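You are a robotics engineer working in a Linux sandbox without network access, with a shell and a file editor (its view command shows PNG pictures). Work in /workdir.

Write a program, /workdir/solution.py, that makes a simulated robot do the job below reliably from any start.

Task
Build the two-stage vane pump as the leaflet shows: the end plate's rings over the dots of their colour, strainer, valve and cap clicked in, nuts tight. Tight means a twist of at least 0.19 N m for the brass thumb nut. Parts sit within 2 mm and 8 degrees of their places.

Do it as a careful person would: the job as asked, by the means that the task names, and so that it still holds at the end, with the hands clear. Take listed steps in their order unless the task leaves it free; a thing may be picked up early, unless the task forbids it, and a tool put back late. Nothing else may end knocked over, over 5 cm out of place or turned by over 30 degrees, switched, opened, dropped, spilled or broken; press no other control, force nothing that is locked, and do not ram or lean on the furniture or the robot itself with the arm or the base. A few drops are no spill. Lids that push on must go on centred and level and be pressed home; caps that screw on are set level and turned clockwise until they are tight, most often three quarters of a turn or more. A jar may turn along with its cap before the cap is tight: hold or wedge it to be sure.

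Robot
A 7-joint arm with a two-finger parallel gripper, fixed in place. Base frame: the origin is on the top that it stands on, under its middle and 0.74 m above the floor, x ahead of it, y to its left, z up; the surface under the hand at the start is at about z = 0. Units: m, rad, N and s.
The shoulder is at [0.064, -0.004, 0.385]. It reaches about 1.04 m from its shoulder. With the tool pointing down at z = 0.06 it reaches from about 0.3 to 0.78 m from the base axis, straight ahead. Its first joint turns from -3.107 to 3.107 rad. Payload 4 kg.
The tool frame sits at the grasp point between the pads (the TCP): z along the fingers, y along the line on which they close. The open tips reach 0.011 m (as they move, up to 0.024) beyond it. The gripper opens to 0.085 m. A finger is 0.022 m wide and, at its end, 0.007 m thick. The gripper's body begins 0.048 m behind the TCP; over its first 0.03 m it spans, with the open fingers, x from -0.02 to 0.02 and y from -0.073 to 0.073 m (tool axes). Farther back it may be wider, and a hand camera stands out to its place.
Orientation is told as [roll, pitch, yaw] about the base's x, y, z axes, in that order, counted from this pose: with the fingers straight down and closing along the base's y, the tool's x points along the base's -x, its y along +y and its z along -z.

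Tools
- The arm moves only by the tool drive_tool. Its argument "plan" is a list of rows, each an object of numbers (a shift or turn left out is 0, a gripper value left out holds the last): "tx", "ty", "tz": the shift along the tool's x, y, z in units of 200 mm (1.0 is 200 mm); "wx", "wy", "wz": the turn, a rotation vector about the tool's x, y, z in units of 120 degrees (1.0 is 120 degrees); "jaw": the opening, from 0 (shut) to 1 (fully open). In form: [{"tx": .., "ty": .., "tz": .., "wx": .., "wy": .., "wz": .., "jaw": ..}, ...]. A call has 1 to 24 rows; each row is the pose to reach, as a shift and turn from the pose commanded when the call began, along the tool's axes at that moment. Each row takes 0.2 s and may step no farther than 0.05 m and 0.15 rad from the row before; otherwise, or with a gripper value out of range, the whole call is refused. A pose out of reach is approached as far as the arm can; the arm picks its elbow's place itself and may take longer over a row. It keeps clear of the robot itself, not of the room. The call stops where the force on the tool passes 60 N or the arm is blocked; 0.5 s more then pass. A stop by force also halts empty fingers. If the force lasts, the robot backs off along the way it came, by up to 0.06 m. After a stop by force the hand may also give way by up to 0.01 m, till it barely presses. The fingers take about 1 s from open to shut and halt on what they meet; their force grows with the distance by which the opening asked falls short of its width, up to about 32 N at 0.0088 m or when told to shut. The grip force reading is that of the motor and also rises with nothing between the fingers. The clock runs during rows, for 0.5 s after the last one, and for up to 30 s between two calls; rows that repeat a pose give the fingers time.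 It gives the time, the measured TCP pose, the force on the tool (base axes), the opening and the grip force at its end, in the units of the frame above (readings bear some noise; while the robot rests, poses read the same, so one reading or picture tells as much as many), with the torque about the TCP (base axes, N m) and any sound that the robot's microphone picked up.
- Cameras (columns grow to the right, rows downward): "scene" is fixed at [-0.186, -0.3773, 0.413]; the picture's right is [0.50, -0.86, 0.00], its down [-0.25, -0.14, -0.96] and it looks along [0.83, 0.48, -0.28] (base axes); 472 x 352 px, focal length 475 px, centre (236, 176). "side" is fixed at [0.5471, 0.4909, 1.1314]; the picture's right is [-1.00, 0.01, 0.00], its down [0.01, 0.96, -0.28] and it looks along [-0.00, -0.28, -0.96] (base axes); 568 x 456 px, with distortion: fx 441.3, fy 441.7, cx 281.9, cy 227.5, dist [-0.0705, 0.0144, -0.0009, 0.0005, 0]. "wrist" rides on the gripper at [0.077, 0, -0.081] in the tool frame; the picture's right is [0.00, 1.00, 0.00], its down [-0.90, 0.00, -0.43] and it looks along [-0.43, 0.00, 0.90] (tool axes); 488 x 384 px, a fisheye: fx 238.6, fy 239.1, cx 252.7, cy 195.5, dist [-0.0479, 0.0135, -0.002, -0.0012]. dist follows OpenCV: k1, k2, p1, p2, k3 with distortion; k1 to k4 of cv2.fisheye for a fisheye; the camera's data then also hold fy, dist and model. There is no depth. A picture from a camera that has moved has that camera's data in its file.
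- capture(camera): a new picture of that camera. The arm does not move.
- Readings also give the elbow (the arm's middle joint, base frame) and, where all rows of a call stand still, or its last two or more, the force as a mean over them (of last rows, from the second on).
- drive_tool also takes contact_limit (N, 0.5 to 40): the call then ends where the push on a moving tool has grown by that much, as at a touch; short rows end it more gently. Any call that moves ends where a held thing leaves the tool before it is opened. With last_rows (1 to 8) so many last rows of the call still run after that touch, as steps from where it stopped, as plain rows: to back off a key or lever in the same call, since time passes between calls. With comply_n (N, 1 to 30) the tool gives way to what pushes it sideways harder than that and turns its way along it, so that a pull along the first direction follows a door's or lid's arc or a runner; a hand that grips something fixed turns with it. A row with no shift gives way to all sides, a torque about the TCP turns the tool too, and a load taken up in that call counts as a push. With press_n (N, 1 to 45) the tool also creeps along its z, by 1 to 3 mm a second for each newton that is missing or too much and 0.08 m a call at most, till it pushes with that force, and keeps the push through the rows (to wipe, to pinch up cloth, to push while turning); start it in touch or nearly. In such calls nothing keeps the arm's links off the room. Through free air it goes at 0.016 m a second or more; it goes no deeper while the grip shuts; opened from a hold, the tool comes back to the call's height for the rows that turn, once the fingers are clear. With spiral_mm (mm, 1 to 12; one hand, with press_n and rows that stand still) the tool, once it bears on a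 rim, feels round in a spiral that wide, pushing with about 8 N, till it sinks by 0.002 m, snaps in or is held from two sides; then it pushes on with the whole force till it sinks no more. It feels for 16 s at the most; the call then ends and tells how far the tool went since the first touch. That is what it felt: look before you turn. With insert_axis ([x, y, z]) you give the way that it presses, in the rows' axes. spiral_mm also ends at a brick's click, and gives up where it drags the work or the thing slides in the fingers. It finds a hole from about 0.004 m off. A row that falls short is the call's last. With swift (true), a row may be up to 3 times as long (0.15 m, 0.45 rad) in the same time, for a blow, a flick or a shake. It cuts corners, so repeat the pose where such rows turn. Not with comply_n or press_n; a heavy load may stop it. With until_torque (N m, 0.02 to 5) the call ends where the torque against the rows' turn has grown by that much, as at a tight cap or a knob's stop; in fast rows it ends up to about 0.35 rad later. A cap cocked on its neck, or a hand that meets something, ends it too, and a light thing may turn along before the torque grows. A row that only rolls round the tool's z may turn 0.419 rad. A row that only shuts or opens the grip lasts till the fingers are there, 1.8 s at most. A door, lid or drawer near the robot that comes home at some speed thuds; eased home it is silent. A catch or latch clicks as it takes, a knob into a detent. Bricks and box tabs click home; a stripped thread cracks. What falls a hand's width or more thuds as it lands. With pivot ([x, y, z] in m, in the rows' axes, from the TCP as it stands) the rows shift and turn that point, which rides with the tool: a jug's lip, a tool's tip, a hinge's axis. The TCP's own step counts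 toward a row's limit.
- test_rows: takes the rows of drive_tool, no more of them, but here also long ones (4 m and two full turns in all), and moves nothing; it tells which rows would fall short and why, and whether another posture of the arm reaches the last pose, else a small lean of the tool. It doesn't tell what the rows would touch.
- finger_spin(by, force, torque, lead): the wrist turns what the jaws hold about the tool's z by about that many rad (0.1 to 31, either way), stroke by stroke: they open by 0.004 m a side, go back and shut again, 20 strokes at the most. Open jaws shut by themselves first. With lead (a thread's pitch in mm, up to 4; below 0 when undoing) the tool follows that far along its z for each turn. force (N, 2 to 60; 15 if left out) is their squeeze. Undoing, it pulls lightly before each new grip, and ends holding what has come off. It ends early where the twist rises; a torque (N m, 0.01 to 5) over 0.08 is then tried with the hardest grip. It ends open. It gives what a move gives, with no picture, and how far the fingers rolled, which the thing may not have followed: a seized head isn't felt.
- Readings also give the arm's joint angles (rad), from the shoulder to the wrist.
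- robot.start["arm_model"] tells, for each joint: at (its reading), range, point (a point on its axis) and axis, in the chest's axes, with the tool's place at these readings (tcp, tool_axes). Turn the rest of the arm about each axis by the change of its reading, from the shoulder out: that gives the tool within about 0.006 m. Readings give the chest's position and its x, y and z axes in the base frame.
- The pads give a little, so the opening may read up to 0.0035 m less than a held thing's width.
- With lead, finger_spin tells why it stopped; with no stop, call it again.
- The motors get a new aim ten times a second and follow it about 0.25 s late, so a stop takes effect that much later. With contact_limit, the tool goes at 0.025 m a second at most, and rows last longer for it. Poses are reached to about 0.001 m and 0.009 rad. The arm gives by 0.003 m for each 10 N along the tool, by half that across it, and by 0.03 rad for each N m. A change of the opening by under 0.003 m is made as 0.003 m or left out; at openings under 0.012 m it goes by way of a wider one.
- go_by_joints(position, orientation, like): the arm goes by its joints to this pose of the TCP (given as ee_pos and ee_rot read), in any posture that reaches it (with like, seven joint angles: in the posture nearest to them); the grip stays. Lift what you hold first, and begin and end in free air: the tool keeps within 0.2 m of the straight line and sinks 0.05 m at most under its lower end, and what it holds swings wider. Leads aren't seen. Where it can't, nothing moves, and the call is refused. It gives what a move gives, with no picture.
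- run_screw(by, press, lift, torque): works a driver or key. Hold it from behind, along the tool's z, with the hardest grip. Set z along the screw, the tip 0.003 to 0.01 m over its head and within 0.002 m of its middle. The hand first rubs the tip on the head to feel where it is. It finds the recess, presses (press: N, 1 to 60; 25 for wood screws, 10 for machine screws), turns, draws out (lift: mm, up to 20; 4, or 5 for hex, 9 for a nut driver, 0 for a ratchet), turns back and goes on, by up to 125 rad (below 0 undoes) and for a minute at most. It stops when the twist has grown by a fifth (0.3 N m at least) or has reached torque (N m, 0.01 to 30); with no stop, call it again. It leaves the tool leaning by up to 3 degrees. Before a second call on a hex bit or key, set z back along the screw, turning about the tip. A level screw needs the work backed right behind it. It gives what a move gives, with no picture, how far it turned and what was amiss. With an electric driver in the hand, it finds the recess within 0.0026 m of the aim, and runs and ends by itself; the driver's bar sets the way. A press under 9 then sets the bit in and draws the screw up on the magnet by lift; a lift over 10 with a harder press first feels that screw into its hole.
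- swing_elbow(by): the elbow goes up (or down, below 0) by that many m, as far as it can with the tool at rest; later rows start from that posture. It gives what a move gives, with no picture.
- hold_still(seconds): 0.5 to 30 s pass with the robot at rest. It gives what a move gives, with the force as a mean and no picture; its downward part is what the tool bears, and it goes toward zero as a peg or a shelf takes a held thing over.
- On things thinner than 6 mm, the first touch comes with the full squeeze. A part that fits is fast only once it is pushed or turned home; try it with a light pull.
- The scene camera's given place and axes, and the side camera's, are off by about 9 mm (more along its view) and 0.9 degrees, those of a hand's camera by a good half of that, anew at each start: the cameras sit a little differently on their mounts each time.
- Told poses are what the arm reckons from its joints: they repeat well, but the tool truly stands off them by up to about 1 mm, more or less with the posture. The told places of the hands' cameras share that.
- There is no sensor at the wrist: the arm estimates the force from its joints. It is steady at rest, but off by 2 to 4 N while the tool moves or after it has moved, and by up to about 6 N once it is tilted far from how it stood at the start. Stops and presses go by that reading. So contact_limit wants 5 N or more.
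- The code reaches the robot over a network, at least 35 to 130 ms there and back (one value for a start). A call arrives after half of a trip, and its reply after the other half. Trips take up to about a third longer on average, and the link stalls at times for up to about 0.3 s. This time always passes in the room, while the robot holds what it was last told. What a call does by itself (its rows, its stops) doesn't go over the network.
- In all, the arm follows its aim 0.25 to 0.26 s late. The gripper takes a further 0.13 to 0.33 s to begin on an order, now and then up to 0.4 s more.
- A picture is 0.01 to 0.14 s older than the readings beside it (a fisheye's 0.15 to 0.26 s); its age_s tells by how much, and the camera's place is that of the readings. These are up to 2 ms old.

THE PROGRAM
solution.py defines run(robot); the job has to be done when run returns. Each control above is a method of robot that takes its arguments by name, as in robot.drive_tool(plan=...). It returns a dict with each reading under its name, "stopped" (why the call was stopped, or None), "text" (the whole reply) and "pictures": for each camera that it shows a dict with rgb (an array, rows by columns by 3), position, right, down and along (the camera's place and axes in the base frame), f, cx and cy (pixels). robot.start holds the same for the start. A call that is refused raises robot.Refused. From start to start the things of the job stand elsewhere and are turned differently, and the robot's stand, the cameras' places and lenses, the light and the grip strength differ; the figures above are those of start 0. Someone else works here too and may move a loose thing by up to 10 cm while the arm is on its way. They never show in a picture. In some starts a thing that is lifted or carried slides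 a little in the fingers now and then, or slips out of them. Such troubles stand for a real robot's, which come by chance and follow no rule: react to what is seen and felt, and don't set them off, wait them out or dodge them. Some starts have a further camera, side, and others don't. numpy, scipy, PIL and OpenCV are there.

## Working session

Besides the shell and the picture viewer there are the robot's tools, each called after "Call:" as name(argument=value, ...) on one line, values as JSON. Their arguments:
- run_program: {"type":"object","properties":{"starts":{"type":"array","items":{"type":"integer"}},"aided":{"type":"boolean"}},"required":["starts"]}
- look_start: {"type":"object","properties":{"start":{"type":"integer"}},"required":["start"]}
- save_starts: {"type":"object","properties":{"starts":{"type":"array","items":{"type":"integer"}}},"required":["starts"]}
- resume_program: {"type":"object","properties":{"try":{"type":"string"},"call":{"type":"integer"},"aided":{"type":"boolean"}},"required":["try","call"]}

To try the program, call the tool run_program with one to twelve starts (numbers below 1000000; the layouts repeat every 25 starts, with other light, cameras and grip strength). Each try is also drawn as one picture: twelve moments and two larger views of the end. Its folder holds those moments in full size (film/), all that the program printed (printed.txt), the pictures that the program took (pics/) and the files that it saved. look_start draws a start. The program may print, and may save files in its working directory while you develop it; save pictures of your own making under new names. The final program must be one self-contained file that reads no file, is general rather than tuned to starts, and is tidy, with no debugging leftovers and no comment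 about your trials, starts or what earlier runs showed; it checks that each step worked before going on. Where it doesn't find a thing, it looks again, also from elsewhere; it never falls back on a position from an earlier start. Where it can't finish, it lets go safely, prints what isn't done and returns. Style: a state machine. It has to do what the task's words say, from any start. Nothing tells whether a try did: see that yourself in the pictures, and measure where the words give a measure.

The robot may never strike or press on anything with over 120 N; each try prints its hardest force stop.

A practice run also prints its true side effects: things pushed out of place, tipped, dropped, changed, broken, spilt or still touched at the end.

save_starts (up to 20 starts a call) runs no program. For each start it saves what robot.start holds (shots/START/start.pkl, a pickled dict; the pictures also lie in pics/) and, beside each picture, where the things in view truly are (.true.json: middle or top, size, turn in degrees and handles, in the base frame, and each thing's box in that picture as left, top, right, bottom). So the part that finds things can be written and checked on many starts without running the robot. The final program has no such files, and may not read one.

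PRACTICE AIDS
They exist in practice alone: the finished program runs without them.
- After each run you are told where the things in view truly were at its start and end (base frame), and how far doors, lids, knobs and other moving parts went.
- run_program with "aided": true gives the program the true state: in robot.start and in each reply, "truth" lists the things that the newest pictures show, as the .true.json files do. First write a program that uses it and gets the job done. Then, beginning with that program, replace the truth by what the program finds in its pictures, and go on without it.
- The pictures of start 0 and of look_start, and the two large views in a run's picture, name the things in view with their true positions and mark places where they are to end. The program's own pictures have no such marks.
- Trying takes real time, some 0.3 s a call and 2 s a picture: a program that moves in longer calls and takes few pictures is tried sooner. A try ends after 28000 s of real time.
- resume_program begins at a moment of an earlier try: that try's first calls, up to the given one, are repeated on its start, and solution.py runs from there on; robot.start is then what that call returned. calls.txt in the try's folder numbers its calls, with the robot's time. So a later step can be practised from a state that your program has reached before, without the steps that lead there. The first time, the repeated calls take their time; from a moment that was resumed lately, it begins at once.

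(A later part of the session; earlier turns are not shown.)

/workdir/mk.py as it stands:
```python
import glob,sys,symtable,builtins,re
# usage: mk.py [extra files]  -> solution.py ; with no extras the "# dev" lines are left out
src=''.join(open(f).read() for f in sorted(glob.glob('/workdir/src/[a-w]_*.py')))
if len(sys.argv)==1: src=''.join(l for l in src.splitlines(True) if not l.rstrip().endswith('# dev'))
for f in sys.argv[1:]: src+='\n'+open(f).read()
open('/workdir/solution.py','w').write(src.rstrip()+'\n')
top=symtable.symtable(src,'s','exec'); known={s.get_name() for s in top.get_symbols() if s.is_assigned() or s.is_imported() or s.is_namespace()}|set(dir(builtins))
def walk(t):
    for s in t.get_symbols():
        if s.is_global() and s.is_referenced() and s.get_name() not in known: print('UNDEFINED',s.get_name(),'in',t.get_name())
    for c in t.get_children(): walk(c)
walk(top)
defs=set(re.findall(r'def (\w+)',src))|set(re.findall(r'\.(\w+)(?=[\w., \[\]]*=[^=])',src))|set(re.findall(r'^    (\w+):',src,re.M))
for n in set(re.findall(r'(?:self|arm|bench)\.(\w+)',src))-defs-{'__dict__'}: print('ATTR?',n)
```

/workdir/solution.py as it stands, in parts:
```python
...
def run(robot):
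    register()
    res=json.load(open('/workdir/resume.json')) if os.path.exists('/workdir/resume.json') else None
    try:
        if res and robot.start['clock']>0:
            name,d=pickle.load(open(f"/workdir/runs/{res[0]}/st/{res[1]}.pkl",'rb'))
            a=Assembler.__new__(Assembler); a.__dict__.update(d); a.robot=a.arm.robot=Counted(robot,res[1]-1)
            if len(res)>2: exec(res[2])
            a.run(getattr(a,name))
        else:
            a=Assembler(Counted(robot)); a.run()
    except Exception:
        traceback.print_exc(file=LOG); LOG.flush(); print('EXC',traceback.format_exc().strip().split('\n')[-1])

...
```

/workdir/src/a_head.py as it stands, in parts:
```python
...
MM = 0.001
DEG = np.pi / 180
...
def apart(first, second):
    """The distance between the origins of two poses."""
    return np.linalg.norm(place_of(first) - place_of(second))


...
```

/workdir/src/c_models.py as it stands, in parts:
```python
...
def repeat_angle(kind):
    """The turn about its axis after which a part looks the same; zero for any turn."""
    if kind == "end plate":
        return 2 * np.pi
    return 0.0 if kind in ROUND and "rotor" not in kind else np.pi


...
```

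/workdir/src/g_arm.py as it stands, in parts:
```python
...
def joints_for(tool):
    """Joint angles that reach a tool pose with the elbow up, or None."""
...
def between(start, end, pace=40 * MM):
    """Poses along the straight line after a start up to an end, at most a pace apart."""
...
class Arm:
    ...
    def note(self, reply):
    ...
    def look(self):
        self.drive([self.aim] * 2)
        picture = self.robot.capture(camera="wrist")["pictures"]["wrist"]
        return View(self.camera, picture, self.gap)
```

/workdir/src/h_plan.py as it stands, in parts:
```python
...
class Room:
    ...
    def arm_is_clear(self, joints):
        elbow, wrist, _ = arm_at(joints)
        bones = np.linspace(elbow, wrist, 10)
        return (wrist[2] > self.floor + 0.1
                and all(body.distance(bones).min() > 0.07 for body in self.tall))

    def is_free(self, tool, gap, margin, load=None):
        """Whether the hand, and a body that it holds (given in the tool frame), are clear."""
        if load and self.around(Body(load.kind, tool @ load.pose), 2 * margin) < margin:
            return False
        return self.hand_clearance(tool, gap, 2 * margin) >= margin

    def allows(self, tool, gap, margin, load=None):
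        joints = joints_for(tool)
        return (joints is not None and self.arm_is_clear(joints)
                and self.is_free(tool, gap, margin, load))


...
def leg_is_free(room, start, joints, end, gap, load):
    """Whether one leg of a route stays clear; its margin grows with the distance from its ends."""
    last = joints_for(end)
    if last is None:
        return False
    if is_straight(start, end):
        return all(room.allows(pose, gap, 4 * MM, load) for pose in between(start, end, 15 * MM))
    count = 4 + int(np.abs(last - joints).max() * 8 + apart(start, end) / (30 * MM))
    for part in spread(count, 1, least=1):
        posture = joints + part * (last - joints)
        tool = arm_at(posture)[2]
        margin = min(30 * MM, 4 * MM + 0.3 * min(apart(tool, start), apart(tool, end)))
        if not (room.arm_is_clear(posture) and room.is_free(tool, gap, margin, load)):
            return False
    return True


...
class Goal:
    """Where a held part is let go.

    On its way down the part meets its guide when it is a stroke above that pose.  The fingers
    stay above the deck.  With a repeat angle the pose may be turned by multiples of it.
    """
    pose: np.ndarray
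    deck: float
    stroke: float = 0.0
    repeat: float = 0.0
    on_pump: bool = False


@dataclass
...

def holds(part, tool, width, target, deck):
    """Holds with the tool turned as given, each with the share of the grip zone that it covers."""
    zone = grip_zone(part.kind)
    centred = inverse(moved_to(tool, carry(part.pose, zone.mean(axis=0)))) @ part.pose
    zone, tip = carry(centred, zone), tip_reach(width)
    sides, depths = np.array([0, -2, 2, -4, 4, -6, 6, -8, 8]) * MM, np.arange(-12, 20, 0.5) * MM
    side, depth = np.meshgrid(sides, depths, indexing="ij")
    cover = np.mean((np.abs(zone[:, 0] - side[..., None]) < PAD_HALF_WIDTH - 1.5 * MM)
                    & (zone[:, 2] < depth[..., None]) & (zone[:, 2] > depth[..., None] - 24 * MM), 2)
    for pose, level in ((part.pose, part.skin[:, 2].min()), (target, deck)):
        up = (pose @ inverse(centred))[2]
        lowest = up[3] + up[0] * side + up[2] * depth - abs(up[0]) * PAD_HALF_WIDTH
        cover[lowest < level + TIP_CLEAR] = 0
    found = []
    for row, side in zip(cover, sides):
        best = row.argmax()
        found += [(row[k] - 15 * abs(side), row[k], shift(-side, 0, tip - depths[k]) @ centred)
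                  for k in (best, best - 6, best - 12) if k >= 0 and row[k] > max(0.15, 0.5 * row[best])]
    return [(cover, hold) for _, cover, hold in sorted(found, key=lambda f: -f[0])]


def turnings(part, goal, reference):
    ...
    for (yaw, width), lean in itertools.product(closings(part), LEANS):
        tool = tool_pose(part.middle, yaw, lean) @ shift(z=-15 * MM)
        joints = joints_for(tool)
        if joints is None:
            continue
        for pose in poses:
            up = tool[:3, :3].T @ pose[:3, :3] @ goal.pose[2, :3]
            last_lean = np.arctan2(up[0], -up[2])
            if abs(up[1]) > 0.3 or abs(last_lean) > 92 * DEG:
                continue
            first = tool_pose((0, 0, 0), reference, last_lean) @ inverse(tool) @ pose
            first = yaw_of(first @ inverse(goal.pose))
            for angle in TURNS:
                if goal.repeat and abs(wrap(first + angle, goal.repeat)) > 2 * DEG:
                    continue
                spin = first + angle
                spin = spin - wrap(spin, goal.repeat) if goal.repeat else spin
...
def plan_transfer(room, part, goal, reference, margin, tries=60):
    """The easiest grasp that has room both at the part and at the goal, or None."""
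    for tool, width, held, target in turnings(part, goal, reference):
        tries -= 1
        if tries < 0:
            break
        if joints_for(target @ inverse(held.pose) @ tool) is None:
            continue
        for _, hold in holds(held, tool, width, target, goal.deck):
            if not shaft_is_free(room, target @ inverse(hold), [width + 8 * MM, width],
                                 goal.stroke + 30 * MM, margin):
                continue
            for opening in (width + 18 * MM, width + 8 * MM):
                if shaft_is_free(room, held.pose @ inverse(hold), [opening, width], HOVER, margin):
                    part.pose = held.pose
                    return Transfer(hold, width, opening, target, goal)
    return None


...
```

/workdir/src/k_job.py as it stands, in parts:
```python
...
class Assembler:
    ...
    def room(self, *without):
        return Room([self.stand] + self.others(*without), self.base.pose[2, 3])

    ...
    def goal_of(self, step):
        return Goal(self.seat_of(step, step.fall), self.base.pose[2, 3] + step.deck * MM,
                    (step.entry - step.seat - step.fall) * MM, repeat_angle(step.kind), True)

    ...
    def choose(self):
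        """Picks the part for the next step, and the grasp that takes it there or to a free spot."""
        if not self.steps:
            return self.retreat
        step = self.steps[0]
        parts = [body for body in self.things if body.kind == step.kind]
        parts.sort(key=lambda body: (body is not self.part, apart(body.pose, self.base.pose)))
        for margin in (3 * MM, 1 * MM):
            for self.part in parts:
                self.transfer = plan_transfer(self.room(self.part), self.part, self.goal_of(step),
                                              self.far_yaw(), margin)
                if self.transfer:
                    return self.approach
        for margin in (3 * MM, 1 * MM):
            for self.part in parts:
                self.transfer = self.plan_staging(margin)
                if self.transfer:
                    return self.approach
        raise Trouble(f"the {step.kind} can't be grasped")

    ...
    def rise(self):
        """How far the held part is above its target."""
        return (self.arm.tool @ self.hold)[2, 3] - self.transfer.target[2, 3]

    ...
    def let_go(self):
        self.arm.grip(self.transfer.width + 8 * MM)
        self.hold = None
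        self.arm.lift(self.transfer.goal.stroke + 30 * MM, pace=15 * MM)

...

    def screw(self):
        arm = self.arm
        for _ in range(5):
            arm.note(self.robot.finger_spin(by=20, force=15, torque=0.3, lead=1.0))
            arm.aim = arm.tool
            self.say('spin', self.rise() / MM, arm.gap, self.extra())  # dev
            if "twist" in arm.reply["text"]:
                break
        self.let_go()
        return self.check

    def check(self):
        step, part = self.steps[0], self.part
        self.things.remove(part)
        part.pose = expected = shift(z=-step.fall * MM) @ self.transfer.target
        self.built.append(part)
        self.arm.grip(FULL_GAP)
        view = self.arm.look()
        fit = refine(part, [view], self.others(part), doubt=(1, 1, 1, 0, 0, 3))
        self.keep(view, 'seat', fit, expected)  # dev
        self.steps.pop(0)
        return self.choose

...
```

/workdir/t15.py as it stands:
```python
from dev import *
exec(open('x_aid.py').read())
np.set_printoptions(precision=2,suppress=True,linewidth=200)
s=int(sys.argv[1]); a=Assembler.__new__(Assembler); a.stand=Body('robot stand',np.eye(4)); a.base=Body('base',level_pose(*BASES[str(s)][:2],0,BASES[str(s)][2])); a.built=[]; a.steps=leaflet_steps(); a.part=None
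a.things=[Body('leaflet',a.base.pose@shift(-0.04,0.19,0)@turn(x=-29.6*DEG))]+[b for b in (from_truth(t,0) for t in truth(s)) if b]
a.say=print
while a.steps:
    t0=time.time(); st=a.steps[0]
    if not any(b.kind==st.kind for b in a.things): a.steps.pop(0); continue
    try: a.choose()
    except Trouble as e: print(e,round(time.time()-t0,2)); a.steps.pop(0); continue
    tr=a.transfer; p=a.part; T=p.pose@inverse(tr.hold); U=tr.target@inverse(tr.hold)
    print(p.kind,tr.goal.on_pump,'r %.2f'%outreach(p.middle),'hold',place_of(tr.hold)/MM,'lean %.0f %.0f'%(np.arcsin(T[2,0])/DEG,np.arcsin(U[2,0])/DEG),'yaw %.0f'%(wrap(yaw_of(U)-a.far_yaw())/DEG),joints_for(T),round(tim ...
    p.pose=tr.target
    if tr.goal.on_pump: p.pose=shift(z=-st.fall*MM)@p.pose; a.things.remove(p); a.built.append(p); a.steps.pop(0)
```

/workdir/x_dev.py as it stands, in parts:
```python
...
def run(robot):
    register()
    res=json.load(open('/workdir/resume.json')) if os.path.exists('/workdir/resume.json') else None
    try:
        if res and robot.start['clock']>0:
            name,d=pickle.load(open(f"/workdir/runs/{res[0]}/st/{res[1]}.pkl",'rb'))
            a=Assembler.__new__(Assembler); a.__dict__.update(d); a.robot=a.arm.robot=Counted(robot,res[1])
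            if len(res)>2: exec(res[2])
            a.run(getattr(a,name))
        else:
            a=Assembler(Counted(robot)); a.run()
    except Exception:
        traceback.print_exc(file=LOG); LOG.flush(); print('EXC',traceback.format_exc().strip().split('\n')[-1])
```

View /workdir/v/a.png

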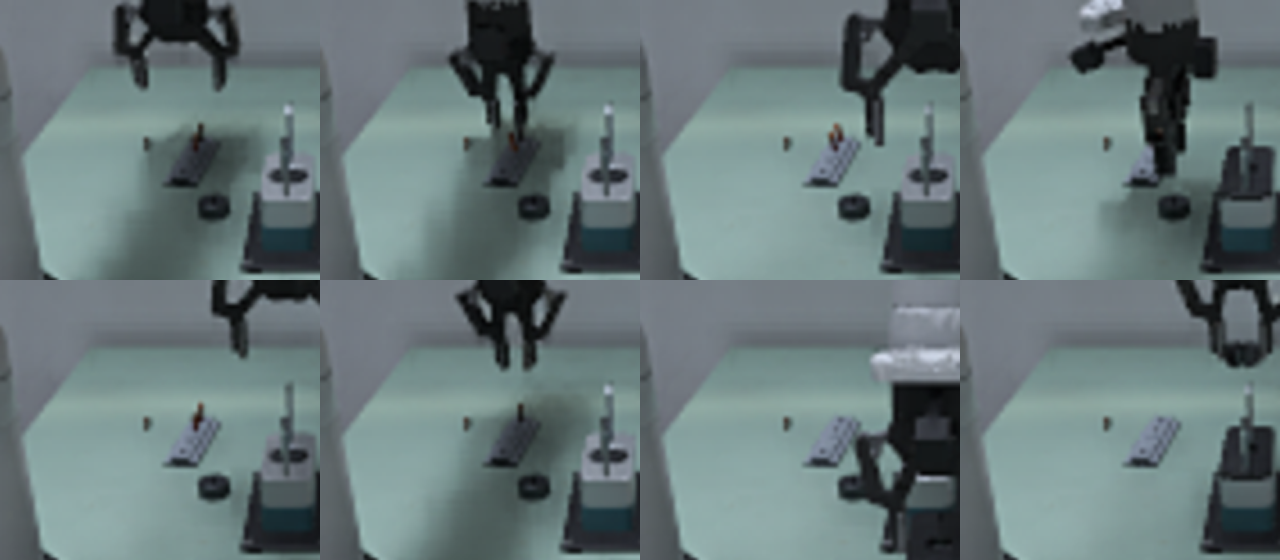

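```bash
cd /workdir && python3 - <<'E'
p='src/h_plan.py'; s=open(p).read()
s=s.replace('''        return all(room.allows(pose, gap, 4 * MM, load) for pose in between(start, end, 15 * MM))
''','''        return all(room.allows(pose, gap, min(6 * MM, margin_at(pose)), load)
                   for pose in between(start, end, 15 * MM))
''')
s=s.replace('''    last = joints_for(end)
    if last is None:
        return False
    if is_straight''','''    def margin_at(tool):
        return min(30 * MM, 1 * MM + 0.3 * min(apart(tool, start), apart(tool, end)))

    last = joints_for(end)
    if is_straight''')
s=s.replace('''        margin = min(30 * MM, 4 * MM + 0.3 * min(apart(tool, start), apart(tool, end)))
        if not (room.arm_is_clear(posture) and room.is_free(tool, gap, margin, load)):''','''        if not (room.arm_is_clear(posture) and room.is_free(tool, gap, margin_at(tool), load)):''')
s=s.replace("abs(last_lean) > 92 * DEG","abs(last_lean) > (2 * DEG if goal.spun else 62 * DEG)")
s=s.replace("    on_pump: bool = False\n","    on_pump: bool = False\n    spun: bool = False      # the part must lie on the tool's axis\n")
s=s.replace("def holds(part, tool, width, target, deck):","def holds(part, tool, width, target, goal):").replace("(target, deck)):","(target, goal.deck)):").replace("holds(held, tool, width, target, goal.deck)","holds(held, tool, width, target, goal)")
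s=s.replace('''    sides, depths = np.array([0, -2, 2, -4, 4, -6, 6, -8, 8]) * MM, np.arange(-12, 20, 0.5) * MM
''','''    sides = np.array([0] if goal.spun else [0, -2, 2, -4, 4, -6, 6, -8, 8]) * MM
    depths = np.arange(-12, 20, 0.5) * MM
''')
open(p,'w').write(s)
p='src/k_job.py'; s=open(p).read()
s=s.replace("repeat_angle(step.kind), True)",'repeat_angle(step.kind), True, step.kind == "nut")').replace("(3 * MM, 1 * MM)","(2.5 * MM, 1 * MM)")
a=s.index("    def screw(self)"); b=s.index("    def check(self)")
s=s[:a]+'''    def screw(self):
        arm = self.arm
        for by in (6.28, 12, 31, 31, 31):
            arm.note(self.robot.finger_spin(by=by, force=15, torque=0.3, lead=1.0))
            arm.aim = arm.tool
            self.say('spin', self.rise() / MM, arm.gap, self.extra())  # dev
            text = arm.reply["text"]
            arm.look()
            self.say([t for t in self.robot.truth if 'nut' in t['name']])  # dev
            if "twist" in text:
                break
        self.let_go()
        return self.check

'''+s[b:]
open(p,'w').write(s)
E
sed -i 's/Counted(robot,res\[1\])/Counted(robot,res[1]-1)/' x_dev.py; python3 mk.py x_tab.py x_dev.py x_aid.py; sed -i 's/Counted(robot,res\[1\]-1)/Counted(robot,res[1])/' x_dev.py; python3 t15.py 19 | tail -9
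```

```text
Still running in the background as job /tmp/bash_jobs.1000/5e84dd4c8b64 (pid 2589).
```

Call:
resume_program(try="011_start19", call=255, aided=true)

```text
start 19: the program ran to its end; ended at 5719 s after 5160 calls; force stops 0; side effects: vane valve is still touched; picture: runs/013_start19/film.png
truly, at the start (base frame, m): tall stator middle [0.56, 0.058, 0.015], turned 77.0 degrees; tall rotor middle [0.559, 0.372, 0.015], turned 84.0 degrees; tall vane middle [0.482, 0.303, 0.023], turned -141.0 degrees; tall vane middle [0.458, 0.284, 0.023], turned -141.0 degrees; middle plate middle [0.297, -0.085, 0.016], turned -135.0 degrees; short stator middle [0.715, 0.18, 0.009], turned 136.0 degrees; short rotor middle [0.385, 0.153, 0.009], turned -49.0 degrees; short vane middle [0.483, -0.052, 0.009], turned -51.0 degrees; short vane middle [0.435, 0.356, 0.009], turned -140.0 degrees; end plate middle [0.361, -0.149, 0.017], turned -135.0 degrees; steel spacer middle [0.4, -0.215, 0.008], turned -180.0 degrees; steel spacer middle [0.237, -0.295, 0.008], turned 17.0 degrees; inlet strainer middle [0.456, -0.017, 0.009], turned 174.0 degrees; exhaust valve middle [0.417, -0.063, 0.009], turned -121.0 degrees; shaft cap middle [0.502, -0.09, 0.009], turned 2.0 degrees; brass thumb nut middle [0.293, -0.22, 0.007], turned 144.0 degrees
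truly, at the end (base frame, m): tall stator middle [0.417, 0.064, 0.053], turned 46.0 degrees; tall vane middle [0.48, 0.305, 0.023], turned -141.0 degrees; tall vane middle [0.457, 0.286, 0.023], turned -141.0 degrees; middle plate middle [0.417, 0.064, 0.072], turned 44.0 degrees; short stator middle [0.417, 0.064, 0.085], turned -135.0 degrees; short rotor middle [0.415, 0.065, 0.085], turned -136.0 degrees; end plate middle [0.417, 0.064, 0.099], turned -135.0 degrees; steel spacer middle [0.4, -0.215, 0.008], turned -180.0 degrees; steel spacer middle [0.237, -0.295, 0.008], turned 17.0 degrees; inlet strainer middle [0.456, -0.017, 0.009], turned 174.0 degrees; exhaust valve middle [0.613, 0.134, 0.028], turned 76.0 degrees; shaft cap middle [0.417, 0.064, 0.108], turned 60.0 degrees; brass thumb nut middle [0.293, -0.22, 0.007], turned 144.0 degrees; brass thumb nut middle [0.213, -0.215, 0.007], turned -128.0 degrees; vane holder middle [0.447, 0.275, 0.007], turned -141.0 degrees; pump leaflet middle [0.647, -0.151, 0.133], turned -135.0 degrees
EXC <run_path>.Trouble: the part is gone
```

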